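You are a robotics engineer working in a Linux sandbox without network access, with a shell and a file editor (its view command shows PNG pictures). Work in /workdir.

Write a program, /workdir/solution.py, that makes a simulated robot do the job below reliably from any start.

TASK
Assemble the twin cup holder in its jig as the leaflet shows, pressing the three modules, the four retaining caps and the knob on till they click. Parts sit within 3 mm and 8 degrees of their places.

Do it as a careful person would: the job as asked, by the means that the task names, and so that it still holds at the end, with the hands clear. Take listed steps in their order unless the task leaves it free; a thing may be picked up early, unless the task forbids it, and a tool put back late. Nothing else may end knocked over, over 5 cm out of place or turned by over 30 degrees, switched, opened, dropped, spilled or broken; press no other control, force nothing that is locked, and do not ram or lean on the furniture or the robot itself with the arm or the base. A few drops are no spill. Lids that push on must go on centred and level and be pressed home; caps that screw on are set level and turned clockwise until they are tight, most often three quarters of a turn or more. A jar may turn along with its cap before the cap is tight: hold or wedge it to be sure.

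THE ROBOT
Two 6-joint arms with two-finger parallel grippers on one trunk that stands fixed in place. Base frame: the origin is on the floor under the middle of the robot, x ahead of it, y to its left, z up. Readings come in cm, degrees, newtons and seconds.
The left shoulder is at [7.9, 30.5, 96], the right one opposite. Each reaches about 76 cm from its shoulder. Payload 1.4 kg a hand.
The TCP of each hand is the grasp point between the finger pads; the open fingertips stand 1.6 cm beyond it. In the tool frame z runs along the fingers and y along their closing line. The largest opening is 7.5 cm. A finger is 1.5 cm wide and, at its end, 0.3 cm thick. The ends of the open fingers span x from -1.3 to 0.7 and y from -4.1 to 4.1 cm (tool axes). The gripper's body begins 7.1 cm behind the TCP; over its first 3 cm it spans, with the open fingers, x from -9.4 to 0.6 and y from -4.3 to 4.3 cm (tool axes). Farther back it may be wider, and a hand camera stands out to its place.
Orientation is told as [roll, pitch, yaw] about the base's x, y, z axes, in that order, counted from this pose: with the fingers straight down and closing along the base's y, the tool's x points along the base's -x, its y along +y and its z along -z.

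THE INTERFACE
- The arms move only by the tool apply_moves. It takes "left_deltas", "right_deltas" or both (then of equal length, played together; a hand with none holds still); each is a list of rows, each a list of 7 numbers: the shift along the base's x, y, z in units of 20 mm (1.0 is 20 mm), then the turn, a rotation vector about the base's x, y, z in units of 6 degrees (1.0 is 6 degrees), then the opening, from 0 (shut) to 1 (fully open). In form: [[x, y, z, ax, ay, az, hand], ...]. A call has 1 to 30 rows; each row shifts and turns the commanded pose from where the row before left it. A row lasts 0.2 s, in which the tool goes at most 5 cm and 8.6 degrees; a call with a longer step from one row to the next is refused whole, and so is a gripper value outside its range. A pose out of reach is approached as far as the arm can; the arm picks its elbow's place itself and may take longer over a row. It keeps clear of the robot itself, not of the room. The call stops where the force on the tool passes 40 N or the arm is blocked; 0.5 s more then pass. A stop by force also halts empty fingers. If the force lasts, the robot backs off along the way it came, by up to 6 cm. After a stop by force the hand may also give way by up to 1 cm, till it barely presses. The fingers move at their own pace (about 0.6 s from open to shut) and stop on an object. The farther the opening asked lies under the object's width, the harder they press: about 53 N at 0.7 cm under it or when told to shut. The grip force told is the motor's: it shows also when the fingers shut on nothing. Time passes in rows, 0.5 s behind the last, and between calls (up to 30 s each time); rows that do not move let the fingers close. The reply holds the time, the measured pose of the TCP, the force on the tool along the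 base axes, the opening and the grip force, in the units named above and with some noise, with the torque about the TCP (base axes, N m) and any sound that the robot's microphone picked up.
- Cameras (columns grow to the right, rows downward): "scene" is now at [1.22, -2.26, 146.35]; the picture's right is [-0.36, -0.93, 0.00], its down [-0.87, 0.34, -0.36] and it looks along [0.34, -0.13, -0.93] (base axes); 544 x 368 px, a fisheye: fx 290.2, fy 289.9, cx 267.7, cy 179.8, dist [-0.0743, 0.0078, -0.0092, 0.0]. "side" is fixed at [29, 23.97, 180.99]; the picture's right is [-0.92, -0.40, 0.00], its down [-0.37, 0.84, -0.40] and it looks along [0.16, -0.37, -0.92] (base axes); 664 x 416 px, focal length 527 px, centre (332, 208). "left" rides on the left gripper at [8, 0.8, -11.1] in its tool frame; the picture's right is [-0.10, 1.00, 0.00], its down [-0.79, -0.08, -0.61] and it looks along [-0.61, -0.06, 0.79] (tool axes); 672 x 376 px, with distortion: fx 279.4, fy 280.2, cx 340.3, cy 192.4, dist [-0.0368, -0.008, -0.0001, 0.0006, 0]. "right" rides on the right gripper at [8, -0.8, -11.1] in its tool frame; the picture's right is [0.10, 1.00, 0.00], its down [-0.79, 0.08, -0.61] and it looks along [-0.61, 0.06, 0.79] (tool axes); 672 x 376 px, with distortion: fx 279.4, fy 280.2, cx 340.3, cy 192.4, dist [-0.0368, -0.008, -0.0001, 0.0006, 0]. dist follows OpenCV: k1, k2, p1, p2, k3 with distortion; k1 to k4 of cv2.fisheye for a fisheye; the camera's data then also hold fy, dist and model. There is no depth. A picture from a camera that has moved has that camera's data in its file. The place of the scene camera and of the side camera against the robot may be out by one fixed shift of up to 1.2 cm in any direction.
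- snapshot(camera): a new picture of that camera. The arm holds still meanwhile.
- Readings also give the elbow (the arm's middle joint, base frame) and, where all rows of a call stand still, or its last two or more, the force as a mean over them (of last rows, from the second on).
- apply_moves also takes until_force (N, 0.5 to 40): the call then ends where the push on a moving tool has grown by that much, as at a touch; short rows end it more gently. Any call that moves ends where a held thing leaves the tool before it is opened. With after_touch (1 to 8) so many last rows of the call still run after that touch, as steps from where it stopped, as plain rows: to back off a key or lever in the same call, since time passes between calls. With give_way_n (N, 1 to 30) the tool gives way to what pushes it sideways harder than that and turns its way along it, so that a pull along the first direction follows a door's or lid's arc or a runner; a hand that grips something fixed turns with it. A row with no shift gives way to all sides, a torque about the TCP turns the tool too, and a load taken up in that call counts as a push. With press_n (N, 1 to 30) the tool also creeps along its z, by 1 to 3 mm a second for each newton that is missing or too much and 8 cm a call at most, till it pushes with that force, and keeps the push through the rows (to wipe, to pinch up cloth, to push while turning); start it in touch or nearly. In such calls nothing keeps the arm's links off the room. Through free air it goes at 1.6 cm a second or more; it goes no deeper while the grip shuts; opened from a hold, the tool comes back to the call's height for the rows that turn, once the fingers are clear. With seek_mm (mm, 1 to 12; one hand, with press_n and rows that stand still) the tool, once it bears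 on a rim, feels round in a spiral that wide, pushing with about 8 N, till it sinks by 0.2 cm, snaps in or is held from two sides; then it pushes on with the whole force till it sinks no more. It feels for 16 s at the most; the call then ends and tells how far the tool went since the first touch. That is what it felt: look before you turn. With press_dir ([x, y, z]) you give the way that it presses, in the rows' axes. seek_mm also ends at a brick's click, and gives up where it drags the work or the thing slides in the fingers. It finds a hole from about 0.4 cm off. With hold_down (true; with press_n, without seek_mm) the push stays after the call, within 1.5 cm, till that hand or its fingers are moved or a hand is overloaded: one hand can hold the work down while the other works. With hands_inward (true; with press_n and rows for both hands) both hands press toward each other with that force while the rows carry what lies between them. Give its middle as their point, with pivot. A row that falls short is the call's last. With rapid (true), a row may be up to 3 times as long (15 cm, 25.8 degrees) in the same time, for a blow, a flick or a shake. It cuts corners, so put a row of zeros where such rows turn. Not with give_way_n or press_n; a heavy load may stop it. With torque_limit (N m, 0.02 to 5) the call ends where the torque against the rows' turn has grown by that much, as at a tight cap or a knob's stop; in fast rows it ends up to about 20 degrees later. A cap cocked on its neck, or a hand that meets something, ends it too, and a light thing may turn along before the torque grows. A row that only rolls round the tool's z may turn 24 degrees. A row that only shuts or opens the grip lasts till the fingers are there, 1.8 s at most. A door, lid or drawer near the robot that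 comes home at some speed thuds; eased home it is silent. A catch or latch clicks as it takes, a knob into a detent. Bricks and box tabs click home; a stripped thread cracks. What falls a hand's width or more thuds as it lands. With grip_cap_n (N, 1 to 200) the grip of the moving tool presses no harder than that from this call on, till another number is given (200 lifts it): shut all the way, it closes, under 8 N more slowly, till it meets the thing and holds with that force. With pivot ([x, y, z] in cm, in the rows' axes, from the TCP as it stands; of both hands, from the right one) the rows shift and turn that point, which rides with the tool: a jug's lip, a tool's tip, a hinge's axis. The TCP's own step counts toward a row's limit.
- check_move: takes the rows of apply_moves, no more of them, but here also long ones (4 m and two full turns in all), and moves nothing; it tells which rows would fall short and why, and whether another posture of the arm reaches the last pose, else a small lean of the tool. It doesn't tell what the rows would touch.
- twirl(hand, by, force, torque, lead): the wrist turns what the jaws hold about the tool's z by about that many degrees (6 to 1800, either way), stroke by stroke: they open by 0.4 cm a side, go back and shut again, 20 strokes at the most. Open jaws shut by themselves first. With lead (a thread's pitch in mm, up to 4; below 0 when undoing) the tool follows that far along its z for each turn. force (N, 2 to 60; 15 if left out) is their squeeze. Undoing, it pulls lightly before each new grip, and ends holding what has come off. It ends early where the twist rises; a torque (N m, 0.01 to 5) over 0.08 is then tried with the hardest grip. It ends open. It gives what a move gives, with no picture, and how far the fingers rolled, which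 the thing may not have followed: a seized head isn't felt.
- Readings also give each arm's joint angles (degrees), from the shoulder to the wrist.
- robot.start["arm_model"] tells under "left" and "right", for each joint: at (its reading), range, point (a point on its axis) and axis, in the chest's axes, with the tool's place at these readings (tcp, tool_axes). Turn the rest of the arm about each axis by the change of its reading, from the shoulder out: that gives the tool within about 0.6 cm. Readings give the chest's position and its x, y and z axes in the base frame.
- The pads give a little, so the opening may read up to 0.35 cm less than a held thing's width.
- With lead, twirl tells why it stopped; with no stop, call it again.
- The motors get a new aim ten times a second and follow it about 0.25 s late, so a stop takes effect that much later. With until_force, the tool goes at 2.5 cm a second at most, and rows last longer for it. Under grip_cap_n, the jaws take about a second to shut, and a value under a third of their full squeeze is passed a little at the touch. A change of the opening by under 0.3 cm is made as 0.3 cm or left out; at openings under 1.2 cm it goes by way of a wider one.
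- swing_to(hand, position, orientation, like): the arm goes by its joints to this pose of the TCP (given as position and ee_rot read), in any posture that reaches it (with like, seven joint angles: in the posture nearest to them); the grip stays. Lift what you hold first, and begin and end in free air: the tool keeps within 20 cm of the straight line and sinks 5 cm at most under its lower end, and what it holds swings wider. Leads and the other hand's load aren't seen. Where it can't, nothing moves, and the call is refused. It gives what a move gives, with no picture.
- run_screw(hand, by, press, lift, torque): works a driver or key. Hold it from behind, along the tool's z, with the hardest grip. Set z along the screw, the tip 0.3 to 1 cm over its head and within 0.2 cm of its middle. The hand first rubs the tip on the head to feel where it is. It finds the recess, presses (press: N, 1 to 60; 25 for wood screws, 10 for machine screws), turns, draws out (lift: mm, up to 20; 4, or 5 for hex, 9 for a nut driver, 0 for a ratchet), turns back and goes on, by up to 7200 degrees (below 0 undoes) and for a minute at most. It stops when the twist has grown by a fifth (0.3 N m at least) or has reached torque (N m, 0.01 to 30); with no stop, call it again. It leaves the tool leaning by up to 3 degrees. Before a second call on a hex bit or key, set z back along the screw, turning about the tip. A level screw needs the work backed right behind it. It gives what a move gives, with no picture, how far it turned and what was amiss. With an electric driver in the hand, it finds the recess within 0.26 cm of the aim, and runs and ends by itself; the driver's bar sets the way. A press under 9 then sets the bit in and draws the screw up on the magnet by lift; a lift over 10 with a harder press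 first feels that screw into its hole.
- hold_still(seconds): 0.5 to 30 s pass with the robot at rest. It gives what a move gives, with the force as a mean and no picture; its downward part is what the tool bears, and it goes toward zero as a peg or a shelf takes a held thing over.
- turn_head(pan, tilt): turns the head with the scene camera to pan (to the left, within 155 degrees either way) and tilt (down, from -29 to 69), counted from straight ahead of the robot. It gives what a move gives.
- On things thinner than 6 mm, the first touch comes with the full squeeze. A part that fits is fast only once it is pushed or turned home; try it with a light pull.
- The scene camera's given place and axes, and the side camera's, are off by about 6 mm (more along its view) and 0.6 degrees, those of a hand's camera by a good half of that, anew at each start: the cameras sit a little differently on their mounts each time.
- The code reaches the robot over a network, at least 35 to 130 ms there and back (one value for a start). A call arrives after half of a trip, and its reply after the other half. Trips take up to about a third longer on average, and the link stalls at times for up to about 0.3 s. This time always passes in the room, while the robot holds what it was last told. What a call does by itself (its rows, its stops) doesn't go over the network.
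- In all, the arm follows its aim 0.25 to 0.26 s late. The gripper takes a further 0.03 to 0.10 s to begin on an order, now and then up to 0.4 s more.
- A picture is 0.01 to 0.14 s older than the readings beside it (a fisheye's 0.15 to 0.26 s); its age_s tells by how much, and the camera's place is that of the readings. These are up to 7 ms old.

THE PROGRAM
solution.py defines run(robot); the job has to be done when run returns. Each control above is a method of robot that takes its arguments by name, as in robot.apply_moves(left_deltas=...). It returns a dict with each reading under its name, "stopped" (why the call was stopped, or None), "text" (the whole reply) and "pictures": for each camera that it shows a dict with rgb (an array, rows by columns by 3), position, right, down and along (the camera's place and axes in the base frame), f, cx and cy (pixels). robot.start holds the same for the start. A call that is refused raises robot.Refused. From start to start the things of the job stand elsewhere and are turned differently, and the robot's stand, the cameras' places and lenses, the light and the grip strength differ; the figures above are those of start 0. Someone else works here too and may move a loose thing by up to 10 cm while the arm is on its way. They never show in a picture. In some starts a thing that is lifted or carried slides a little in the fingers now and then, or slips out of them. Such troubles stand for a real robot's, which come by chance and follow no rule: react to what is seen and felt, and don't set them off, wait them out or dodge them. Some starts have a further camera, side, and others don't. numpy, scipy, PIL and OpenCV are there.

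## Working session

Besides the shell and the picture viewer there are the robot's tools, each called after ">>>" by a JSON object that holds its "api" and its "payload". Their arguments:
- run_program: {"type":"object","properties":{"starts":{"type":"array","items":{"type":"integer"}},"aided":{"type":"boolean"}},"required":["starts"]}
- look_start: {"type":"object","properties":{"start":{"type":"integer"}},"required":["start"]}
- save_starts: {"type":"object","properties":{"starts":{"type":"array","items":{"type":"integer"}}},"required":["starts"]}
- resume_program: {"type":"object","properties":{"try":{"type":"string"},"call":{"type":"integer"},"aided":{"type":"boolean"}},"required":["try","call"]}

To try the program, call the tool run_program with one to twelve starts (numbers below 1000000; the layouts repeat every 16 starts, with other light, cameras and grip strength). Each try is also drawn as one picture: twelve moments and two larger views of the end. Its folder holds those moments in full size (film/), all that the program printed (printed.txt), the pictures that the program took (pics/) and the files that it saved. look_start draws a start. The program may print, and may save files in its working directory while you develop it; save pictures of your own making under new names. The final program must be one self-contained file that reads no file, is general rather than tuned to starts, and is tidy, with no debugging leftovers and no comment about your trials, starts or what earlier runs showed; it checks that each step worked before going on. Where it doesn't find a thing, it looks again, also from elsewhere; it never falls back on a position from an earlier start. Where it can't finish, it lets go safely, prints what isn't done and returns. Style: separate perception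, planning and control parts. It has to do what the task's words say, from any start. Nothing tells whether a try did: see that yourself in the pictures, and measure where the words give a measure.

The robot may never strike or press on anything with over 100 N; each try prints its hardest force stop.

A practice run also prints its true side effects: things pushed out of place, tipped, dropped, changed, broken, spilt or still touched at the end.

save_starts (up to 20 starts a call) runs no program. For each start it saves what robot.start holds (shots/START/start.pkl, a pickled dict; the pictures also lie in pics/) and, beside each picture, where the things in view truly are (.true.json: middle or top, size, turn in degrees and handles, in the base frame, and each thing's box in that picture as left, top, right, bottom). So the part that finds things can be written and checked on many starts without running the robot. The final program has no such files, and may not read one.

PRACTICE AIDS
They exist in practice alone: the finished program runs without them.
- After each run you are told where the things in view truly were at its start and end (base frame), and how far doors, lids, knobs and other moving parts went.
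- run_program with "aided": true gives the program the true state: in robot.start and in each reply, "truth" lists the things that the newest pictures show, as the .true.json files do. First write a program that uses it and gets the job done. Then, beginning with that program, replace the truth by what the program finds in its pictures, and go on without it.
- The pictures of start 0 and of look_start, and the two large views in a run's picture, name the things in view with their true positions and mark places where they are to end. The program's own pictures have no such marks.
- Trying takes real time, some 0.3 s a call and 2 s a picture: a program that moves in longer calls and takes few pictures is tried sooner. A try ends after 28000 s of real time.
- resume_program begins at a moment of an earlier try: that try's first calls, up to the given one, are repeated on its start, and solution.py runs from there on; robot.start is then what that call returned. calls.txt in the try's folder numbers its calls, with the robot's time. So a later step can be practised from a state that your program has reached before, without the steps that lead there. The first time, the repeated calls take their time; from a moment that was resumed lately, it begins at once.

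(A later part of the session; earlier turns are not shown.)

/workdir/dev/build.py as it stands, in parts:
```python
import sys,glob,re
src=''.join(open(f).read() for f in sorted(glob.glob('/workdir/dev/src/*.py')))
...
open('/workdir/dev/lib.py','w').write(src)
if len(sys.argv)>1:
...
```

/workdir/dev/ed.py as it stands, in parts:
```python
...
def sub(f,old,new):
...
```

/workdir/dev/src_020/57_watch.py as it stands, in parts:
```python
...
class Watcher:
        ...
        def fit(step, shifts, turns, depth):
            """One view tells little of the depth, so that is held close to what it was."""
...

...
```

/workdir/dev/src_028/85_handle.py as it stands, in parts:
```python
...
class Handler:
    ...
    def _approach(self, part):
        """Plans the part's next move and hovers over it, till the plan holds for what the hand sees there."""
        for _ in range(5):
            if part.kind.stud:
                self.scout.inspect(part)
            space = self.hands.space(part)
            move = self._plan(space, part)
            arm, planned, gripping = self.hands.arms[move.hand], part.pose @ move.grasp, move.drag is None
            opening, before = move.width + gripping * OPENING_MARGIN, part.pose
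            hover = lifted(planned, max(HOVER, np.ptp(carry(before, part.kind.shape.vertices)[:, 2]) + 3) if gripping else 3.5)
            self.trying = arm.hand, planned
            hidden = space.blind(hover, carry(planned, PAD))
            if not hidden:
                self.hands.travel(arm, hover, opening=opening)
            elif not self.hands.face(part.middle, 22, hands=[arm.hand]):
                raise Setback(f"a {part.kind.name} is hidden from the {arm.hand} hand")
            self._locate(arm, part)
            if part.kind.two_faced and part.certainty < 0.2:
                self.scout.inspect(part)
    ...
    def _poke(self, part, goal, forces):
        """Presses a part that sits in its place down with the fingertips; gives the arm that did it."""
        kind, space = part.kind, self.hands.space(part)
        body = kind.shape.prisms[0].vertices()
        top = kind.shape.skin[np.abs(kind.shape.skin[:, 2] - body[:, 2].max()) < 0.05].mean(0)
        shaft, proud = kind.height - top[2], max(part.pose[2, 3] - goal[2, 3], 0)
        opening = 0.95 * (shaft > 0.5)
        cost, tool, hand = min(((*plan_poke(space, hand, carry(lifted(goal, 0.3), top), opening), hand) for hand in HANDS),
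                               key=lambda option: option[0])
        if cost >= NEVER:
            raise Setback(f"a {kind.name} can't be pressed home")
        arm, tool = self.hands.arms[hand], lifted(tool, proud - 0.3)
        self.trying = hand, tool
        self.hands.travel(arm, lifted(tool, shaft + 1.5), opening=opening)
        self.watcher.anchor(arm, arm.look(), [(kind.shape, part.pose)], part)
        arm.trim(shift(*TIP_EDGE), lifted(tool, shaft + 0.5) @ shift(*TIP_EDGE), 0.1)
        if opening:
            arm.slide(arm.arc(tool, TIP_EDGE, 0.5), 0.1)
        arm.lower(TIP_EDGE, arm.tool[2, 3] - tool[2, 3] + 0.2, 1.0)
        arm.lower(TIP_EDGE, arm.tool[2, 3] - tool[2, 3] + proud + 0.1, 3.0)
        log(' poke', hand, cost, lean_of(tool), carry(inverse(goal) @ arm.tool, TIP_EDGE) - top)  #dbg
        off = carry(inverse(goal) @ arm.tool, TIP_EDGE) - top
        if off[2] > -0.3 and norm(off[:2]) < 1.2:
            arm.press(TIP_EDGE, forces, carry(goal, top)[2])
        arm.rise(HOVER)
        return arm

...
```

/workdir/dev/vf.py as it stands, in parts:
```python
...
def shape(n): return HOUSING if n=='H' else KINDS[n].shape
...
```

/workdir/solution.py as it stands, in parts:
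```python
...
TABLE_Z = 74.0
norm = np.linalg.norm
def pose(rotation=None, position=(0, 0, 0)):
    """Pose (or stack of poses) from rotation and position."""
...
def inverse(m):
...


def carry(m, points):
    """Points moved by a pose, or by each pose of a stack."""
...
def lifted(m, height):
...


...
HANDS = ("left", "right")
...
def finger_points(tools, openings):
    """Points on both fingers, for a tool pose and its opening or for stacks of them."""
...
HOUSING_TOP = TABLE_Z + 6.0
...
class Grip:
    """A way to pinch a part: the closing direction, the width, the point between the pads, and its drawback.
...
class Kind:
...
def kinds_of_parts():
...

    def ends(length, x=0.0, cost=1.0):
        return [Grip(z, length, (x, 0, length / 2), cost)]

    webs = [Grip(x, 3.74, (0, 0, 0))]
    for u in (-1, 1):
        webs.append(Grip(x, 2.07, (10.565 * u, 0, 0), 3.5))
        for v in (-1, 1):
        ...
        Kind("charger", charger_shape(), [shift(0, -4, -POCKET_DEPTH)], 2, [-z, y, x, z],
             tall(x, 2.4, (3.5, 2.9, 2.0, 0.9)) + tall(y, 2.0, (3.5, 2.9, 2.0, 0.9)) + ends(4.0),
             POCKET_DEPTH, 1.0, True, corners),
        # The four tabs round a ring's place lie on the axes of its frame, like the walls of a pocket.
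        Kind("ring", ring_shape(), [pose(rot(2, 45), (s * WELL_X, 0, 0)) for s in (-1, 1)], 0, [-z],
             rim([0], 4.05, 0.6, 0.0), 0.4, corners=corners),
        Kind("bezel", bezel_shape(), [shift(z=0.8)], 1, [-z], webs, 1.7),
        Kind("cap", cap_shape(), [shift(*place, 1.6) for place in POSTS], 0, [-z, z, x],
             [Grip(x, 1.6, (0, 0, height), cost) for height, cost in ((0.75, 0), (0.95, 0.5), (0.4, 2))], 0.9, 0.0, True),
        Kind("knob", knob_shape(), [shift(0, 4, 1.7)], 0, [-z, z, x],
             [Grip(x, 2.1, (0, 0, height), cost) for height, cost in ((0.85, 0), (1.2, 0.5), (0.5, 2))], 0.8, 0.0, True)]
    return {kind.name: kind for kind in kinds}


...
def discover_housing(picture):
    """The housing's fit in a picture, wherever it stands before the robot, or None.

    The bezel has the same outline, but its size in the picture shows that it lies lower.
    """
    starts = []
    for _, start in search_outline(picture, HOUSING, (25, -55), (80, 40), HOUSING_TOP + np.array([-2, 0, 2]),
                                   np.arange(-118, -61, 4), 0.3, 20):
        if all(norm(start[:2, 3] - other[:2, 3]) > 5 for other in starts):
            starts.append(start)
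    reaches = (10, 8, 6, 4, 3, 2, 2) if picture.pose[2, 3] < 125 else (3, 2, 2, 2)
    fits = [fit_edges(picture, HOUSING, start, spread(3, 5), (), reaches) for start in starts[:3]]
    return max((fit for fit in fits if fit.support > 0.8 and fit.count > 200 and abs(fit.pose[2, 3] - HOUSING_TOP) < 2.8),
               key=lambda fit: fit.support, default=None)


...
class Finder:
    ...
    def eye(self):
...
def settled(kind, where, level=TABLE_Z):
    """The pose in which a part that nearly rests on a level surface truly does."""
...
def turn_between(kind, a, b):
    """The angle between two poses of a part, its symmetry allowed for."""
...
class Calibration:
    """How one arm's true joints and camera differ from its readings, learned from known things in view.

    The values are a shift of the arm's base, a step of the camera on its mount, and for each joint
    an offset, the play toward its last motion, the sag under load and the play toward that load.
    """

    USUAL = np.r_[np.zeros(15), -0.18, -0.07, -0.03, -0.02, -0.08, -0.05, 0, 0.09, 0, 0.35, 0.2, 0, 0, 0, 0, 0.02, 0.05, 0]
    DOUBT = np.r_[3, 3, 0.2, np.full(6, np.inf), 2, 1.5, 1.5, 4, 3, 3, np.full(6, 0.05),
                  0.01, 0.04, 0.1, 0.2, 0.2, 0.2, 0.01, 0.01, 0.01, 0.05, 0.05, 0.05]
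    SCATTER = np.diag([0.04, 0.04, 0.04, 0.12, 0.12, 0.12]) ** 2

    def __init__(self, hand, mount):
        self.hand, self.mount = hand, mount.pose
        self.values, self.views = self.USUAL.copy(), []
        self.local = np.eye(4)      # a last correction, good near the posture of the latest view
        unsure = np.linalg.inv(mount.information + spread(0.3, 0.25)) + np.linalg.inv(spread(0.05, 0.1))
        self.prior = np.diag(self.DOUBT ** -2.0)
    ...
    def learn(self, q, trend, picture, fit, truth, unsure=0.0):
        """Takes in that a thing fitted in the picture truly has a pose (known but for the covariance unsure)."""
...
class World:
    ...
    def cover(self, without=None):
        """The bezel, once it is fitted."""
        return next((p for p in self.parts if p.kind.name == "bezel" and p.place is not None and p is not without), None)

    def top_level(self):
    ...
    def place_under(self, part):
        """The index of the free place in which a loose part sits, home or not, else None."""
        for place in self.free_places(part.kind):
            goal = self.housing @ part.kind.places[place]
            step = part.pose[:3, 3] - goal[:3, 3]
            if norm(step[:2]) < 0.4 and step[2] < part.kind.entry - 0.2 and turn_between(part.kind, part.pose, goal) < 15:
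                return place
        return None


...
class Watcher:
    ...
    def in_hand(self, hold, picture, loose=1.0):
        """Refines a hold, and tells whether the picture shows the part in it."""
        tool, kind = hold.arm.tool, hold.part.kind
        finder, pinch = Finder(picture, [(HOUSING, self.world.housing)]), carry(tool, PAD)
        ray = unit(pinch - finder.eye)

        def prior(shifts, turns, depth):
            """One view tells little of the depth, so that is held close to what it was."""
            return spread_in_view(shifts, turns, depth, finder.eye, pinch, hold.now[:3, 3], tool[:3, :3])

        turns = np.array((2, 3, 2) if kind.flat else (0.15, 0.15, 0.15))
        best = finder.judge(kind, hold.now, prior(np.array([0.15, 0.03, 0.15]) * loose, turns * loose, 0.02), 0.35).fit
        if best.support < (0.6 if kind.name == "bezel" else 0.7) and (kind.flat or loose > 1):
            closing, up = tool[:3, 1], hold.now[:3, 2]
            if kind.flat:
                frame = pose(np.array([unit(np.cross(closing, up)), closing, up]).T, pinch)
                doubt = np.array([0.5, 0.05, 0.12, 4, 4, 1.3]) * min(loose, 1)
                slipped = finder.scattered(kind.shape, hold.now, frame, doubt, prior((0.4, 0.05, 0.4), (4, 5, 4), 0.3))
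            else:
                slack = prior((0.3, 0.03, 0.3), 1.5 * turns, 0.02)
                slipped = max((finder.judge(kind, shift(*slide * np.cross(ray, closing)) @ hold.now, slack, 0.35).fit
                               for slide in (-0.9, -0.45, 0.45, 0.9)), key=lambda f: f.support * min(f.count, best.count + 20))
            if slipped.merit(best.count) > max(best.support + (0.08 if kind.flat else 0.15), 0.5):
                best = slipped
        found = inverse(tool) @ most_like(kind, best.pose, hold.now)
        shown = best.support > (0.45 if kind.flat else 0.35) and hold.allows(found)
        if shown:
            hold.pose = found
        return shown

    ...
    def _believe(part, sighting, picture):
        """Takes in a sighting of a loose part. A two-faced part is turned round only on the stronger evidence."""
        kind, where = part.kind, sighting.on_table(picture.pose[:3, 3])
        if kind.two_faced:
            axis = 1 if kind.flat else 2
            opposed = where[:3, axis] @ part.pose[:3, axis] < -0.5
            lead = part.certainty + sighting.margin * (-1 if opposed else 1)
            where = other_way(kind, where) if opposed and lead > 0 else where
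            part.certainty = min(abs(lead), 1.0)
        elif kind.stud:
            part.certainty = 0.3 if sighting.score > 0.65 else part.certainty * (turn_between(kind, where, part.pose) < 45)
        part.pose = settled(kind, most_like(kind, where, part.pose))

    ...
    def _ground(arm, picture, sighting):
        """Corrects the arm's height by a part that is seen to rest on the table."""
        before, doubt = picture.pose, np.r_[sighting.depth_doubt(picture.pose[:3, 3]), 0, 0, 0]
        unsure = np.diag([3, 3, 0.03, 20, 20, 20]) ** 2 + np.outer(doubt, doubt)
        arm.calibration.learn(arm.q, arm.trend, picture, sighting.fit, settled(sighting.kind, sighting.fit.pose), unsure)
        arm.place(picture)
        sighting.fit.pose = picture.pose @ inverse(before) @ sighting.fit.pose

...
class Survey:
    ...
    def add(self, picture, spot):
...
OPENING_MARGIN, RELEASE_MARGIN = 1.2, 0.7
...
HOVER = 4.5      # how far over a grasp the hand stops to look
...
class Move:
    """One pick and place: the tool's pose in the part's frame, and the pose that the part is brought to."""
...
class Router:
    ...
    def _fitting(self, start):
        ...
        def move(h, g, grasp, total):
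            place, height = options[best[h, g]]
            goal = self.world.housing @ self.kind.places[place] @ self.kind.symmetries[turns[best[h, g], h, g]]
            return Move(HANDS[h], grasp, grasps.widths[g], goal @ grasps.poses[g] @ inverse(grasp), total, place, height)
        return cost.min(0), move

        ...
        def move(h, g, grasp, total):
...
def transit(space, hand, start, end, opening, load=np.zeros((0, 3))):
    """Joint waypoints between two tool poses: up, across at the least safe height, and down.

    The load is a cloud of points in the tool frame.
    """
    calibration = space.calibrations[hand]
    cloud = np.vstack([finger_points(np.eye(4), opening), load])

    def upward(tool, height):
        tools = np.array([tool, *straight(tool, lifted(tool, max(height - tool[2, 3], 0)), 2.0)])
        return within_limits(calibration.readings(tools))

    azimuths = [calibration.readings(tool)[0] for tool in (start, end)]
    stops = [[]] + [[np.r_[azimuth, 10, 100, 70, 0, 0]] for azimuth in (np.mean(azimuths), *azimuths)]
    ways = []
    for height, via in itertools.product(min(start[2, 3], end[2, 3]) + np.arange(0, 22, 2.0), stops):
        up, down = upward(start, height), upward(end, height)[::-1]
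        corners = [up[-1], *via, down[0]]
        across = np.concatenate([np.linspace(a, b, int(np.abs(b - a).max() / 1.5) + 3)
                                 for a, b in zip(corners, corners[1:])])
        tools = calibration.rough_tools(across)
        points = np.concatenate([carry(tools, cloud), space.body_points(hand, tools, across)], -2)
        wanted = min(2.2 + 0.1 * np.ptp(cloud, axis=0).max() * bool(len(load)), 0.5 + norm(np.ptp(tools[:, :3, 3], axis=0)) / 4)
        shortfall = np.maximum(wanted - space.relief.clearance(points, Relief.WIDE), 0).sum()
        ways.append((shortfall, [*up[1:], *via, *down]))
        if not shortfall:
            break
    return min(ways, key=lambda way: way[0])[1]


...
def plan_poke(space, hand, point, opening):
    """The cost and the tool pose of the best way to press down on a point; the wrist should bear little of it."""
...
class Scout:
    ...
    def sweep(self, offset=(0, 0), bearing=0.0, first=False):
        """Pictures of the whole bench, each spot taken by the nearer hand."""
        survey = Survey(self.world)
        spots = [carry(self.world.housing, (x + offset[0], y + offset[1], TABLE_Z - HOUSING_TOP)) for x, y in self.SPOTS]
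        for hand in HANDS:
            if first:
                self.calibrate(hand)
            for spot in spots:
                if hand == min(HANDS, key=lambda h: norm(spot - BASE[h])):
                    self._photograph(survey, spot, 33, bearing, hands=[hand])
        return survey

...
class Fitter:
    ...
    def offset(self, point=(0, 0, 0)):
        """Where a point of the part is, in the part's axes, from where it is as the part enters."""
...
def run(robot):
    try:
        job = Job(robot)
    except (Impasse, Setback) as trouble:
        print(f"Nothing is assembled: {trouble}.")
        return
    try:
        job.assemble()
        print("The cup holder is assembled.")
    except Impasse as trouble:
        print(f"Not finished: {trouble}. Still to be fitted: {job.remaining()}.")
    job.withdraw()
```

```bash
cd /workdir/dev; python - <<'E'
from ed import *
sub('30','''    def ends(length, x=0.0, cost=1.0):
        return [Grip(z, length, (x, 0, length / 2), cost)]
''','''    def ends(length, x=0.0, cost=1.0):
        return [Grip(z, length, (x, 0, length / 2), cost)]

    def stubby(width, heights):
        return [Grip(x, width, (0, 0, height), cost) for height, cost in zip(heights, (0, 0.5, 2))]
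''')
sub('30','''             [Grip(x, 1.6, (0, 0, height), cost) for height, cost in ((0.75, 0), (0.95, 0.5), (0.4, 2))], 0.9, 0.0, True),
''','''             stubby(1.6, (0.75, 0.95, 0.4)), 0.9, clicks=True),
''')
sub('30','''             [Grip(x, 2.1, (0, 0, height), cost) for height, cost in ((0.85, 0), (1.2, 0.5), (0.5, 2))], 0.8, 0.0, True)]
''','''             stubby(2.1, (0.85, 1.2, 0.5)), 0.8, clicks=True)]
''')
sub('45','''    return max((fit for fit in fits if fit.support > 0.8 and fit.count > 200 and abs(fit.pose[2, 3] - HOUSING_TOP) < 2.8),
               key=lambda fit: fit.support, default=None)
''','''    sound = [fit for fit in fits if fit.support > 0.8 and fit.count > 200 and abs(fit.pose[2, 3] - HOUSING_TOP) < 2.8]
    return max(sound, key=lambda fit: fit.support, default=None)
''')
sub('50','''    USUAL = np.r_[np.zeros(15), -0.18, -0.07, -0.03, -0.02, -0.08, -0.05, 0, 0.09, 0, 0.35, 0.2, 0, 0, 0, 0, 0.02, 0.05, 0]
''','''    USUAL = np.r_[np.zeros(15), -0.18, -0.07, -0.03, -0.02, -0.08, -0.05,
                  0, 0.09, 0, 0.35, 0.2, 0, 0, 0, 0, 0.02, 0.05, 0]
''')
sub('55','''        return next((p for p in self.parts if p.kind.name == "bezel" and p.place is not None and p is not without), None)
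''','''        fitted = (p for p in self.parts if p.place is not None and p is not without)
        return next((p for p in fitted if p.kind.name == "bezel"), None)
''')
sub('55','''            step = part.pose[:3, 3] - goal[:3, 3]
            if norm(step[:2]) < 0.4 and step[2] < part.kind.entry - 0.2 and turn_between(part.kind, part.pose, goal) < 15:
''','''            step, turned = part.pose[:3, 3] - goal[:3, 3], turn_between(part.kind, part.pose, goal)
            if norm(step[:2]) < 0.4 and step[2] < part.kind.entry - 0.2 and turned < 15:
''')
sub('57','''                               for slide in (-0.9, -0.45, 0.45, 0.9)), key=lambda f: f.support * min(f.count, best.count + 20))
''','''                               for slide in (-0.9, -0.45, 0.45, 0.9)),
                              key=lambda f: f.support * min(f.count, best.count + 20))
''')
sub('57','''            part.certainty = 0.3 if sighting.score > 0.65 else part.certainty * (turn_between(kind, where, part.pose) < 45)
''','''            alike = turn_between(kind, where, part.pose) < 45
            part.certainty = 0.3 if sighting.score > 0.65 else part.certainty * alike
''')
sub('57','''        arm.calibration.learn(arm.q, arm.trend, picture, sighting.fit, settled(sighting.kind, sighting.fit.pose), unsure)
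''','''        at_rest = settled(sighting.kind, sighting.fit.pose)
        arm.calibration.learn(arm.q, arm.trend, picture, sighting.fit, at_rest, unsure)
''')
sub('62','''            return Move(HANDS[h], grasp, grasps.widths[g], goal @ grasps.poses[g] @ inverse(grasp), total, place, height)
''','''            goal = goal @ grasps.poses[g] @ inverse(grasp)
            return Move(HANDS[h], grasp, grasps.widths[g], goal, total, place, height)
''')
sub('64','''        wanted = min(2.2 + 0.1 * np.ptp(cloud, axis=0).max() * bool(len(load)), 0.5 + norm(np.ptp(tools[:, :3, 3], axis=0)) / 4)
''','''        wanted = min(margin, 0.5 + norm(np.ptp(tools[:, :3, 3], axis=0)) / 4)
''')
sub('64','''    cloud = np.vstack([finger_points(np.eye(4), opening), load])

    def upward''','''    cloud = np.vstack([finger_points(np.eye(4), opening), load])
    margin = 2.2 + 0.1 * np.ptp(cloud, axis=0).max() * bool(len(load))

    def upward''')
sub('72','''        spots = [carry(self.world.housing, (x + offset[0], y + offset[1], TABLE_Z - HOUSING_TOP)) for x, y in self.SPOTS]
''','''        spots = carry(self.world.housing, [(*np.add(spot, offset), TABLE_Z - HOUSING_TOP) for spot in self.SPOTS])
''')
sub('85','''            hover = lifted(planned, max(HOVER, np.ptp(carry(before, part.kind.shape.vertices)[:, 2]) + 3) if gripping else 3.5)
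''','''            tallness = np.ptp(carry(part.pose, part.kind.shape.vertices)[:, 2])
            hover = lifted(planned, max(HOVER, tallness + 3) if gripping else 3.5)
''')
sub('85','''            opening, before = move.width + gripping * OPENING_MARGIN, part.pose
''','''            opening = move.width + gripping * OPENING_MARGIN
''')
sub('85','''        cost, tool, hand = min(((*plan_poke(space, hand, carry(lifted(goal, 0.3), top), opening), hand) for hand in HANDS),
                               key=lambda option: option[0])
''','''        options = [(*plan_poke(space, hand, carry(lifted(goal, 0.3), top), opening), hand) for hand in HANDS]
        cost, tool, hand = min(options, key=lambda option: option[0])
''')
sub('90','''    except Impasse as trouble:
        print(f"Not finished''','''    except (Impasse, Setback) as trouble:
        print(f"Not finished''')
E
grep -n "before" src/85_handle.py; python build.py final; awk 'length>120{print FNR": "$0}' ../solution.py; sed -n 1800,2250p ../solution.py
```

```text
97:            before = carry(arm.tool, tip) - carry(start, tip)
98:            if before @ way > length - 0.4 or before[2] < -0.9:
100:            stretch = min(length - before @ way, 2.0)
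101:            tools = straight(arm.tool, shift(*way * (before @ way + stretch)) @ lifted(start, -0.06 * weight), 0.6)
104:            if (carry(arm.tool, tip) - carry(start, tip) - before) @ way < stretch / 2:
        """How far points lie from all that stands on the table; the holes in parts don't count as open."""
        _, labels, stats, _ = cv2.connectedComponentsWithStats(np.uint8(self.layers[self.TIGHT] < TABLE_Z + 0.1))
        free = (labels > 0) & (stats[labels, cv2.CC_STAT_AREA] * self.CELL ** 2 > 60)
        return cv2.distanceTransform(np.uint8(free), cv2.DIST_L2, 3)[self._cells(points)] * self.CELL

    def clearance(self, points, layer):
        """The least height of each cloud of points over the relief."""
        return (points[..., 2] - self.height(points, layer)).min(-1)


class Space:
    """Rates the poses of the hands by the arms' reach and by what stands in their way."""

    def __init__(self, world, calibrations, without=None):
        self.relief, self.calibrations, self.world = Relief(world, without), calibrations, world

    def blind(self, tools, points):
        """Whether something stands between each tool's camera and its point."""
        eyes = carry(tools, camera_mount("left")[:3, 3] * (1, 0, 1))
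        lines = points[..., None, :] + np.linspace(0.06, 1, 16)[:, None] * (eyes - points)[..., None, :]
        return self.relief.clearance(lines, Relief.NEAR) < 0

    def repeats(self, hand, tools):
        """How often something went wrong from about each pose."""
        failed = np.array([tool for other, tool in self.world.failures if other == hand]).reshape(-1, 1, 4, 4)
        near = norm(tools[:, :3, 3] - failed[..., :3, 3], axis=-1) < 3.5
        return (near & (np.einsum("nij,fij->fn", tools[:, :3, :3], failed[:, 0, :3, :3]) > 2.8)).sum(0)

    def posture_cost(self, hand, tools):
        q = self.calibrations[hand].rough_readings(tools)
        room = np.minimum(q - JOINT_LOW, JOINT_HIGH - q) / (1, 1, 4.7, 1, 1, 1)
        cost = (np.maximum(12 - room, 0) ** 2).sum(-1) / 20
        return np.where(room.min(-1) > 4, cost, NEVER), q

    def body_points(self, hand, tools, q):
        """Points on the gripper's body, the camera and the wrist."""
        (_, _, _, centre), wrist, _ = links(hand, q + self.calibrations[hand].values[9:15])
        wrist = pose(wrist, centre + self.calibrations[hand].values[:3])
        return np.concatenate([carry(tools, BODY_CLOUD), carry(wrist, WRIST_CLOUD)], -2)

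    def body_cost(self, hand, tools, q, margin=0.7):
        points = self.body_points(hand, tools, q)
        free = self.relief.clearance(points, Relief.WIDE) - margin
        other = PARK[HANDS[1 - HANDS.index(hand)]][:2, 3]
        apart = norm(np.maximum((points[..., :2] - other) * (1, -SIDE[hand]) * (1, -1), 0), axis=-1).min(-1)
        risk = np.maximum(1 - free, 0) + 1.5 * self.world.into_leaflet(points).max(-1)
        return np.where((free > 0) & (apart > 18), risk, NEVER)

    def collides(self, hand, tool):
        points = self.body_points(hand, tool, self.calibrations[hand].readings(tool))
        return self.relief.clearance(points, Relief.NEAR) < 0.3

    def finger_cost(self, tools, openings):
        points = finger_points(tools, openings)
        tight, near = (self.relief.clearance(points, layer) for layer in (Relief.TIGHT, Relief.NEAR))
        return np.where(tight > -0.06, 1.5 * (near < -0.06), NEVER)

    def cost(self, hand, tools, openings=None, lift=3.0):
        """The cost of each tool pose in a stack, reached from above; the fingers count if openings are given."""
        cost, q = self.posture_cost(hand, tools)
        live = np.flatnonzero(cost < NEVER)
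        cost[live] = np.maximum(cost[live], self.posture_cost(hand, lifted(tools[live], lift))[0])
        cost[live] += 4 * self.repeats(hand, tools[live])
        for chunk in np.array_split(live, len(live) // 2000 + 1):
            cost[chunk] += self.body_cost(hand, tools[chunk], q[chunk])
            if openings is not None:
                chunk = chunk[cost[chunk] < NEVER]
                cost[chunk] += self.finger_cost(tools[chunk], np.broadcast_to(openings, len(tools))[chunk])
        return cost


# ======================================================================================
# Planning: grasps and regrasps
# ======================================================================================

ANGLE_STEP = 5.0
OPENING_MARGIN, RELEASE_MARGIN = 1.2, 0.7
MOVE_COST = 5.0
HOVER = 4.5      # how far over a grasp the hand stops to look


class Grasps:
    """Tool poses in a part's frame: each of its grips, from either side, at every angle about the closing line."""

    def __init__(self, kind):
        angles = np.arange(0, 360, ANGLE_STEP)
        poses = []
        for grip, side in itertools.product(kind.grips, (1, -1)):
            ahead = unit(np.cross(side * grip.axis, X_AXIS if grip.axis[2] > 0.9 else -Z_AXIS))
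            frame = np.array([ahead, side * grip.axis, np.cross(ahead, side * grip.axis)]).T
            poses.append(pose(frame @ rot(1, angles), grip.point) @ shift(*-PAD))
        self.poses = np.concatenate(poses)
        self.widths, self.costs = (np.repeat(values, 2 * len(angles)) for values in
                                   zip(*((grip.width, grip.cost) for grip in kind.grips)))
        if kind.flat:
            self.poses[:, 2, 3] += 0.06 - finger_points(self.poses, self.widths)[..., 2].min(1)
        free = kind.shape.distance(finger_points(self.poses, self.widths + 0.4)).min(1)
        self.costs = self.costs + NEVER * (free < -0.03)

    @staticmethod
    def turned(values, steps):
        """For each grasp, the value of the grasp that lies so many angle steps on."""
        count = round(360 / ANGLE_STEP)
        by_angle = values.reshape(*values.shape[:-1], values.shape[-1] // count, count)
        return np.roll(by_angle, -steps, -1).reshape(values.shape)


GRASPS = {kind: Grasps(kind) for kind in KINDS.values()}


@dataclass
class Move:
    """One pick and place: the tool's pose in the part's frame, and the pose that the part is brought to."""
    hand: str
    grasp: np.ndarray
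    width: float
    goal: np.ndarray
    cost: float
    place: int = None       # the index of the place in the housing; None for a stop on the table
    release: float = 0.0    # how far above its place it has to be let go
    drag: np.ndarray = None     # the fingers' way, if they don't grip the part but draw it over the table
    weight: float = 2.5         # how hard they bear on it meanwhile, in N


def pinched(held, grasp):
    """A part's pose in the tool frame once the closing jaws have centred it and turned it into line."""
    pinch, axis = carry(inverse(held), PAD), grasp[:3, 1]
    pinch = pinch - axis * ((pinch - carry(grasp, PAD)) @ axis)
    swing = np.cross(held[:3, :3] @ axis, Y_AXIS)
    axes = turn(unit(swing) * np.arcsin(norm(swing)) / DEG) @ held[:3, :3]
    return pose(axes, PAD - axes @ pinch)


def lean_of(tools):
    return np.arccos(np.clip(-tools[..., 2, 2], -1, 1)) / DEG


class Router:
    """Finds the cheapest way for a part into the housing, with stops on the table to take it anew."""

    def __init__(self, kind, space, world):
        self.kind, self.space, self.world, self.grasps = kind, space, world, GRASPS[kind]

    def _rate(self, poses, margin, extra):
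        """Costs by part pose, hand and grasp, and for each the best of the part's like turns.

        The fingers count if it is given by what margin they open.
        """
        turns, grasps, costs = self.kind.symmetries, self.grasps.poses, self.grasps.costs
        total = np.full((len(poses), len(HANDS), len(grasps), len(turns)), NEVER, np.float32)
        ups = np.einsum("sj,kji->ski", poses[:, 2, :3], turns[:, :3, :3])
        level = np.abs(ups @ grasps[:, :3, 1].T) < 0.4
        s, k, g = np.nonzero(level & (ups @ grasps[:, :3, 2].T < -0.4) & (costs < NEVER))
        parts = (poses[:, None] @ turns)[s, k]
        tools = parts @ grasps[g]
        for h, hand in enumerate(HANDS):
            cost = self.space.cost(hand, tools, margin and self.grasps.widths[g] + margin) + costs[g]
            cost[cost < NEVER] += extra(hand, tools[cost < NEVER], parts[cost < NEVER])
            total[s, h, g, k] = cost
        return total.min(-1), total.argmin(-1)

    def _on_table(self, poses, alone=False):
        def extra(_hand, tools, _parts):
            lowest = carry(tools, FINGER_CLOUD[:10] * (1, 0, 1))[..., 2].min(-1)
            blind = self.space.blind(lifted(tools, HOVER), carry(tools, PAD))
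            return (lean_of(tools) / 60) ** 2 + 5 * blind + NEVER * (alone & (lowest < TABLE_Z - 0.06))
        return self._rate(poses, None if alone else OPENING_MARGIN, extra)

    def _fitting(self, start):
        """The best cost of fitting the part by hand and grasp, and a function that gives that move."""
        grasps, heights = self.grasps, np.arange(0, self.kind.spare + 0.01, 0.5)
        options = list(itertools.product(self.world.free_places(self.kind), heights))
        poses = np.array([self.world.housing @ lifted(self.kind.places[place], height) for place, height in options])

        def extra(hand, tools, parts):
            tilted = [self.space.posture_cost(hand, parts @ self.kind.tilted(signs) @ inverse(parts) @ tools)[0]
                      for signs in self.kind.corners]
            upright = ((lean_of(tools) - 12) / 8.5) ** 2 + (np.maximum(tools[:, 2, 0] * 10, 0) / 4) ** 2
            bend = self.space.posture_cost(hand, tools)[1][:, 2] - ELBOW_STRAIGHT
            return upright + np.min(tilted or [0], axis=0) + (np.maximum(45 - bend, 0) / 6) ** 2

        cost, turns = self._rate(poses, RELEASE_MARGIN, extra)
        cost += (0.6 * np.array(options)[:, 1] + 0.1 * norm(poses[:, :2, 3] - start[:2, 3], axis=1))[:, None, None]
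        best = cost.argmin(0)

        def move(h, g, grasp, total):
            place, height = options[best[h, g]]
            goal = self.world.housing @ self.kind.places[place] @ self.kind.symmetries[turns[best[h, g], h, g]]
            goal = goal @ grasps.poses[g] @ inverse(grasp)
            return Move(HANDS[h], grasp, grasps.widths[g], goal, total, place, height)
        return cost.min(0), move

    def _stops(self, rests):
        """Poses at which the part can be set down, on a few free spots that suit the one hand, the other or both."""
        kind, relief = self.kind, self.space.relief
        grid = np.stack(np.meshgrid(np.arange(28, 66, 1.0), np.arange(-55, 40, 1.0), [0.0]), -1).reshape(-1, 3)
        width = np.ptp(kind.shape.vertices[:, 1]) / 2 if kind.shape.radius > 3 else kind.shape.radius
        spare = np.minimum(relief.open_ground(grid), self.world.room(grid) - 0.5) - width
        grid, spare, spots = grid[spare > 1.1], spare[spare > 1.1], []
        left, right = (np.abs(norm(grid[:, :2] - BASE[hand][:2], axis=1) - 40) for hand in HANDS)
        merit = 1.5 * np.minimum(spare, 3.5) - np.abs(grid[:, 1] - self.world.housing[1, 3]) / 15
        both, brink = np.maximum(left, right), self.world.brink(grid)
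        strains = both + 2 * brink, left + brink, right + brink, both, left, right
        for strain in strains * 2 if len(grid) else ():
            apart = np.min([norm(grid - spot, axis=1) for spot in spots], axis=0) if spots else 0
            spots.append(grid[np.argmax(merit - strain / 2 + np.minimum(apart, 8))])
        poses = [kind.lying(rest, kind.yaws(rest, 15.0), spot) for rest in rests for spot in spots]
        poses = np.concatenate(poses) if poses else np.zeros((0, 4, 4))
        points = carry(poses, kind.shape.skin[::7])
        inside = self.world.room(points.reshape(-1, 3)).reshape(points.shape[:2]) > 1.2
        return poses[(inside & (relief.height(points, Relief.WIDE) < TABLE_Z + 0.1)).all(1)]

    def _via_stops(self, start, fitting):
        """Stops on the table, and by stop, hand and grasp the cost of going on by way of it."""
        grasps, kind = self.grasps, self.kind
        rest = int(np.argmin([start[2, :3] @ down for down in kind.downs]))
        sideways = [k for k, down in enumerate(kind.downs) if not down[2]][:1] * bool(kind.downs[rest][2] > 0)
        stops = self._stops({0, rest, *sideways})
        taking, turns = self._on_table(stops, alone=True)
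        most = 0 if kind.flat else 3 if kind.stud else 2        # angle steps by which it may lean as it is set down
        tilts = range(-most, most + 1)
        setting = np.array([Grasps.turned(taking, tilt) + 0.4 * tilt ** 2 for tilt in tilts])
        tilt, setting = np.array(tilts)[setting.argmin(0)], setting.min(0)
        setting += 0.3 * self.world.brink(stops[:, :3, 3])[:, None, None]
        onward = fitting
        for _ in range(4):
            via = MOVE_COST + setting + (taking + onward).min((1, 2), keepdims=True, initial=NEVER)
            onward = np.minimum(fitting, via.min(0, initial=NEVER))

        def move(h, g, grasp, total):
            s = via[:, h, g].argmin()
            like = Grasps.turned(np.arange(len(grasps.poses)), tilt[s, h, g])[g]
            tool = stops[s] @ kind.symmetries[turns[s, h, like]] @ grasps.poses[like]
            goal = tool @ inverse(grasp)
            goal = lifted(goal, TABLE_Z - carry(goal, kind.shape.vertices)[:, 2].min())
            return Move(HANDS[h], grasp, grasps.widths[g], goal, total)
        return via.min(0, initial=NEVER), move

    def ease(self, poses):
        """For each pose, the cost of the best grasp of the part there."""
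        return self._on_table(poses)[0].min((1, 2))

    def first_move(self, start):
        """The first move of the best way from a pose to one of the free places."""
        grasps = self.grasps
        taking, turns = (values[0] for values in self._on_table(start[None]))
        ways = [self._fitting(start)]
        if (taking + ways[0][0]).min() > taking.min() + ways[0][0].min() + MOVE_COST:
            ways.append(self._via_stops(start, ways[0][0]))
        onward, move = min(ways, key=lambda way: (taking + way[0]).min())
        h, g = np.unravel_index((taking + onward).argmin(), taking.shape)
        return move(h, g, self.kind.symmetries[turns[h, g]] @ grasps.poses[g], (taking + onward)[h, g])


# ======================================================================================
# Planning: drawing a part over the table to where it can be gripped
# ======================================================================================

DRAG_COST = 30.0
SHIFT_COST = {True: 5.0, False: 25.0}       # for flat parts, and for those that may tip over
FLANK_SLOPE = 0.2


def footholds(part, yaw):
    """Where a fingertip that points that way over the table can bear on a part, the farthest and best place first."""
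    skin = carry(part.pose, part.kind.shape.skin)
    highest = skin[:, 2] > skin[:, 2].max() - 0.1
    centre = skin[highest].mean(0) * (1, 1, 0)
    along, across, heights = ((skin - centre) @ rot(2, yaw)).T
    under = np.abs(across) < 0.4
    reaches = (along[under].min() + 2.2 if part.kind.flat else along[highest].max() + 1.2) - 0.4 * np.arange(8)
    reaches = reaches[reaches > along[under].min() + 0.35]
    passed = reaches[:, None] - along[under]
    levels = np.where(passed > 0, heights[under] - FLANK_SLOPE * passed, 0).max(1)
    return centre + np.outer(reaches, rot(2, yaw) @ X_AXIS) + np.outer(levels, Z_AXIS)


def tips_over(skin, away):
    """Whether a body tips over rather than slides, if it is drawn by its top against a direction."""
    along, heights = skin @ away, skin[:, 2] - skin[:, 2].min()
    return along[heights > heights.max() - 0.1].max() - along[heights < 0.05].min() < 0.42 * heights.max()


def plan_drag(space, part):
    """The best move that draws a part nearer. The hand lies on its side, which is how it reaches farthest."""
    skin, moves = carry(part.pose, part.kind.shape.skin), []
    for hand, swerve, length in itertools.product(HANDS, np.arange(-40, 41, 10), (9.0, 6.0)):
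        away = part.middle - BASE[hand]
        yaw = np.arctan2(away[1], away[0]) / DEG + swerve
        away, points = rot(2, yaw) @ X_AXIS, footholds(part, yaw)
        leans, rolls, ranks, openings = (grid.ravel() for grid in np.meshgrid(
            np.arange(50, 76, 2.5), (-90, 90), np.arange(len(points)), (0.0, 3.5, MAX_OPENING)))
        axes = attitude(yaw, leans) @ rot(2, rolls)
        tips = TIP + np.outer(-np.sign(axes[:, 2, 1]) * (openings / 2 + 0.3), Y_AXIS) - 0.3 * X_AXIS
        tools = pose(axes, points[ranks] - (axes @ tips[..., None])[..., 0])
        way = np.outer(np.linspace(0, length, 5), -away)
        cost = np.max([space.cost(hand, shift(*step) @ tools, openings) for step in way], 0)
        cost += 0.8 * ranks + (leans - 50) / 10 + (9 - length) + (swerve / 30) ** 2
        cost += 15 * (space.relief.height(skin[::5] + way[:, None], Relief.NEAR).max() > TABLE_Z + 0.1)
        body = carry(lifted(tools, TABLE_Z - skin[:, 2].max()), BODY_CLOUD) + way[:, None, None]    # after a slip
        cost += 8 * (space.relief.height(body, Relief.WIDE) > np.maximum(body[..., 2], TABLE_Z)).any((0, 2))
        best = cost.argmin()
        # A part that tips over is to fall toward the robot, so it is touched lightly; else its foot would shoot away.
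        weight = min(0.3 + 0.7 * space.repeats(hand, tools[[best]]).sum(), 2.5) if tips_over(skin, away) else 2.5
        moves.append(Move(hand, inverse(part.pose) @ tools[best], openings[best], shift(*way[-1]) @ part.pose,
                          DRAG_COST + cost[best], drag=way[-1], weight=weight))
    return min(moves, key=lambda move: move.cost)


def draw_point(part, way):
    """Where shut fingers can draw a part along from: in a hole that lies in line with that way, else on its top."""
    line = part.middle + np.outer(np.arange(0, part.kind.shape.radius, 0.1), way)
    free = part.kind.shape.distance(carry(inverse(part.pose), line))
    hole = np.flatnonzero(free[:np.flatnonzero(np.r_[True, free < 0]).max()] > 1.0)
    if len(hole):
        return np.r_[line[hole[-1], :2], TABLE_Z], 1.0
    skin = carry(part.pose, part.kind.shape.skin)
    return skin[skin[:, 2] > skin[:, 2].max() - 0.1].mean(0), 0.0


def plan_shift(router, part):
    """The best move that draws a part along with shut fingers to where it is easier to grip, or None."""
    space, kind = router.space, part.kind
    swerves, leans, rolls = (grid.ravel() for grid in np.meshgrid(
        np.arange(-40, 41, 20), np.arange(0, 61, 7.5), np.arange(-90, 91, 30)))
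    skin, moves = carry(part.pose, kind.shape.skin[::5]), []
    for angle, hand in itertools.product(np.arange(0, 360, 90 if kind.name == "bezel" else 45), HANDS):
        way = rot(2, angle + heading(part.pose) * kind.flat) @ X_AXIS
        point, slack = draw_point(part, way)
        away = point - BASE[hand]
        axes = attitude(np.arctan2(away[1], away[0]) / DEG + swerves, leans) @ rot(2, rolls)
        tools = pose(axes, point - axes @ TIP)
        tools[:, 2, 3] += point[2] - finger_points(tools, np.zeros(len(tools)))[..., 2].min(1)
        free = kind.shape.distance(finger_points(inverse(part.pose) @ tools, np.zeros(len(tools)))).min(1)
        cost = space.cost(hand, tools, 0.0) + (leans / 30) ** 2 + NEVER * (free < 0.3 * slack - 0.1)
        for length in (1.5, 3.0, 4.5, 6.0, 7.5, 9.0):
            cost = np.maximum(cost, space.cost(hand, shift(*way * (length + slack)) @ tools, 0.0))
            heights = space.relief.height(skin + way * length, Relief.TIGHT)
            if cost.min() >= NEVER or heights.max() > TABLE_Z + 0.1 or router.world.room(skin + way * length).min() < 1:
                break
            moves.append(Move(hand, inverse(part.pose) @ tools[cost.argmin()], 0.0, shift(*way * length) @ part.pose,
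                              cost.min() + 0.2 * length + 4 * (not slack), drag=way * (length + slack),
                              weight=0.2 if slack else 2.5))
    if not moves:
        return None
    goals = np.array([move.goal for move in moves])
    shorts = np.array([shift(*-0.8 * unit(move.drag)) @ move.goal for move in moves])
    ease = np.minimum(router.ease(goals), NEVER) + np.minimum(router.ease(shorts), 30) / 4
    best = min(zip(moves, ease), key=lambda option: option[0].cost + option[1])[0]
    best.cost += SHIFT_COST[kind.flat] + router.first_move(best.goal).cost
    return best


def plan_move(space, world, part):
    """The next move on a part's best way into the housing."""
    router = Router(part.kind, space, world)
    moves = [router.first_move(part.pose)]
    if moves[0].cost > SHIFT_COST[part.kind.flat] + 12 and not part.aloft:
        moves.append(plan_shift(router, part))
    if moves[0].cost > DRAG_COST and min(norm(part.middle[:2] - BASE[hand][:2]) for hand in HANDS) > 58:
        moves.append(plan_drag(space, part))
    return min(filter(None, moves), key=lambda move: move.cost)


# ======================================================================================
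# Planning: paths
# ======================================================================================

def straight(start, end, spacing=1.0):
    """Poses along a straight way, without its start."""
    step = gap(end, start)
    count = int(max(norm(step[:3]), norm(step[3:]) / 3) / spacing) + 1
    return np.array([nudge(start, step * k / count) for k in range(1, count + 1)])


def transit(space, hand, start, end, opening, load=np.zeros((0, 3))):
    """Joint waypoints between two tool poses: up, across at the least safe height, and down.

    The load is a cloud of points in the tool frame.
    """
    calibration = space.calibrations[hand]
    cloud = np.vstack([finger_points(np.eye(4), opening), load])
    margin = 2.2 + 0.1 * np.ptp(cloud, axis=0).max() * bool(len(load))

    def upward(tool, height):
        tools = np.array([tool, *straight(tool, lifted(tool, max(height - tool[2, 3], 0)), 2.0)])
        return within_limits(calibration.readings(tools))

    azimuths = [calibration.readings(tool)[0] for tool in (start, end)]
    stops = [[]] + [[np.r_[azimuth, 10, 100, 70, 0, 0]] for azimuth in (np.mean(azimuths), *azimuths)]
    ways = []
    for height, via in itertools.product(min(start[2, 3], end[2, 3]) + np.arange(0, 22, 2.0), stops):
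        up, down = upward(start, height), upward(end, height)[::-1]
        corners = [up[-1], *via, down[0]]
        across = np.concatenate([np.linspace(a, b, int(np.abs(b - a).max() / 1.5) + 3)
                                 for a, b in zip(corners, corners[1:])])
        tools = calibration.rough_tools(across)
        points = np.concatenate([carry(tools, cloud), space.body_points(hand, tools, across)], -2)
        wanted = min(margin, 0.5 + norm(np.ptp(tools[:, :3, 3], axis=0)) / 4)
        shortfall = np.maximum(wanted - space.relief.clearance(points, Relief.WIDE), 0).sum()
        ways.append((shortfall, [*up[1:], *via, *down]))
        if not shortfall:
            break
    return min(ways, key=lambda way: way[0])[1]


# ======================================================================================
# Planning: where to look and press from
# ======================================================================================

def viewpoint(space, hand, point, distance, bearing=0.0, lean=0.0):
    """The cost and the tool pose of the best view of a point, with the camera about so far from it.

    The bearing is the wanted direction of the view, counted from the line between the arm and the point.
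    """
    away = point - BASE[hand]
    bearings, leans, distances = (grid.ravel() for grid in np.meshgrid(
        np.arange(-110, 111, 10), np.arange(-20, 51, 5), distance * np.array([1, 1.2, 1.45])))
    axes = attitude(np.arctan2(away[1], away[0]) / DEG + bearings, leans)
    camera = space.calibrations[hand].camera()
    target = camera[:3, 3] + np.outer(distances, unit(camera[:3, 2] - 0.12 * camera[:3, 1]))
    tools = pose(axes, point - (axes @ target[..., None])[..., 0])
    cost = space.cost(hand, tools, lift=0.0) + ((bearings - bearing) / 25) ** 2 + ((leans - lean) / 14) ** 2
    cost += 8 * (distances / distance - 1) + 10 * space.blind(tools, point + 0.5 * Z_AXIS)
    cost += NEVER * (space.relief.clearance(finger_points(tools, MAX_OPENING), Relief.WIDE) < 1.5)
    return cost.min(), tools[cost.argmin()]


def plan_poke(space, hand, point, opening):
    """The cost and the tool pose of the best way to press down on a point; the wrist should bear little of it."""
    away = point - BASE[hand]
    bearings, leans = (grid.ravel() for grid in np.meshgrid(np.arange(-120, 121, 10), np.arange(5, 41, 2.5)))
    axes = attitude(np.arctan2(away[1], away[0]) / DEG + bearings, leans)
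    tools = pose(axes, point - axes @ TIP_EDGE)
    q = np.nan_to_num(space.calibrations[hand].rough_readings(tools))
    wrist = torques_for(hand, q, 30 * Z_AXIS, carry(forward(hand, q), TIP_EDGE)[:, None])[:, 3:] / STIFFNESS[3:]
    cost = space.cost(hand, tools, opening) + (norm(wrist, axis=1) / 5) ** 2 + (leans / 20) ** 2
    return cost.min(), tools[cost.argmin()]


def plan_sounding(space, hold, goal, level):
    """A pose near its goal at which a held part would rest flat on a surface of that level, or None."""
    shape = hold.part.kind.shape
    offsets = np.vstack([circle(radius, step=30) for radius in (0.6, 0.9, 1.6, 2.0, 2.5, 3.2, 4.0)])
    poses = pose(goal[:3, :3], np.c_[goal[:2, 3] + offsets, np.full(len(offsets), level)])
    under = carry(poses, shape.skin[shape.skin[:, 2] < 0.01])
    borne = (np.abs(space.relief.height(under, Relief.TIGHT) - level) < 0.05).mean(1)
    cost = space.finger_cost(poses @ inverse(hold.pose), np.full(len(poses), hold.width)) + norm(offsets, axis=1)
    cost += NEVER * ((borne < 0.35) | (space.relief.clearance(under, Relief.NEAR) < -0.05))
    cost += 3 * (space.relief.clearance(under, Relief.WIDE) < -0.05)
    return poses[cost.argmin()] if cost.min() < NEVER else None
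```

```bash
cd /workdir/dev; python build.py final; cd ..; grep -n "dbg\|log(\|dump(\|open(" solution.py; python -c "
import time;t=time.time();import solution;print('import ok',round(time.time()-t,1))"; rm -rf __pycache__; cp solution.py dev/final_029.py; md5sum solution.py; df -h /workdir | tail -1; du -sh runs
```

```text
844:    tone = cv2.GaussianBlur(np.log(grey + 25), (0, 0), blur)
import ok 1.0
178fbd31f7cf3105b2c56573728e8cfa  solution.py
/dev/vda        252G   19G   63G  24% /
17G	runs
```

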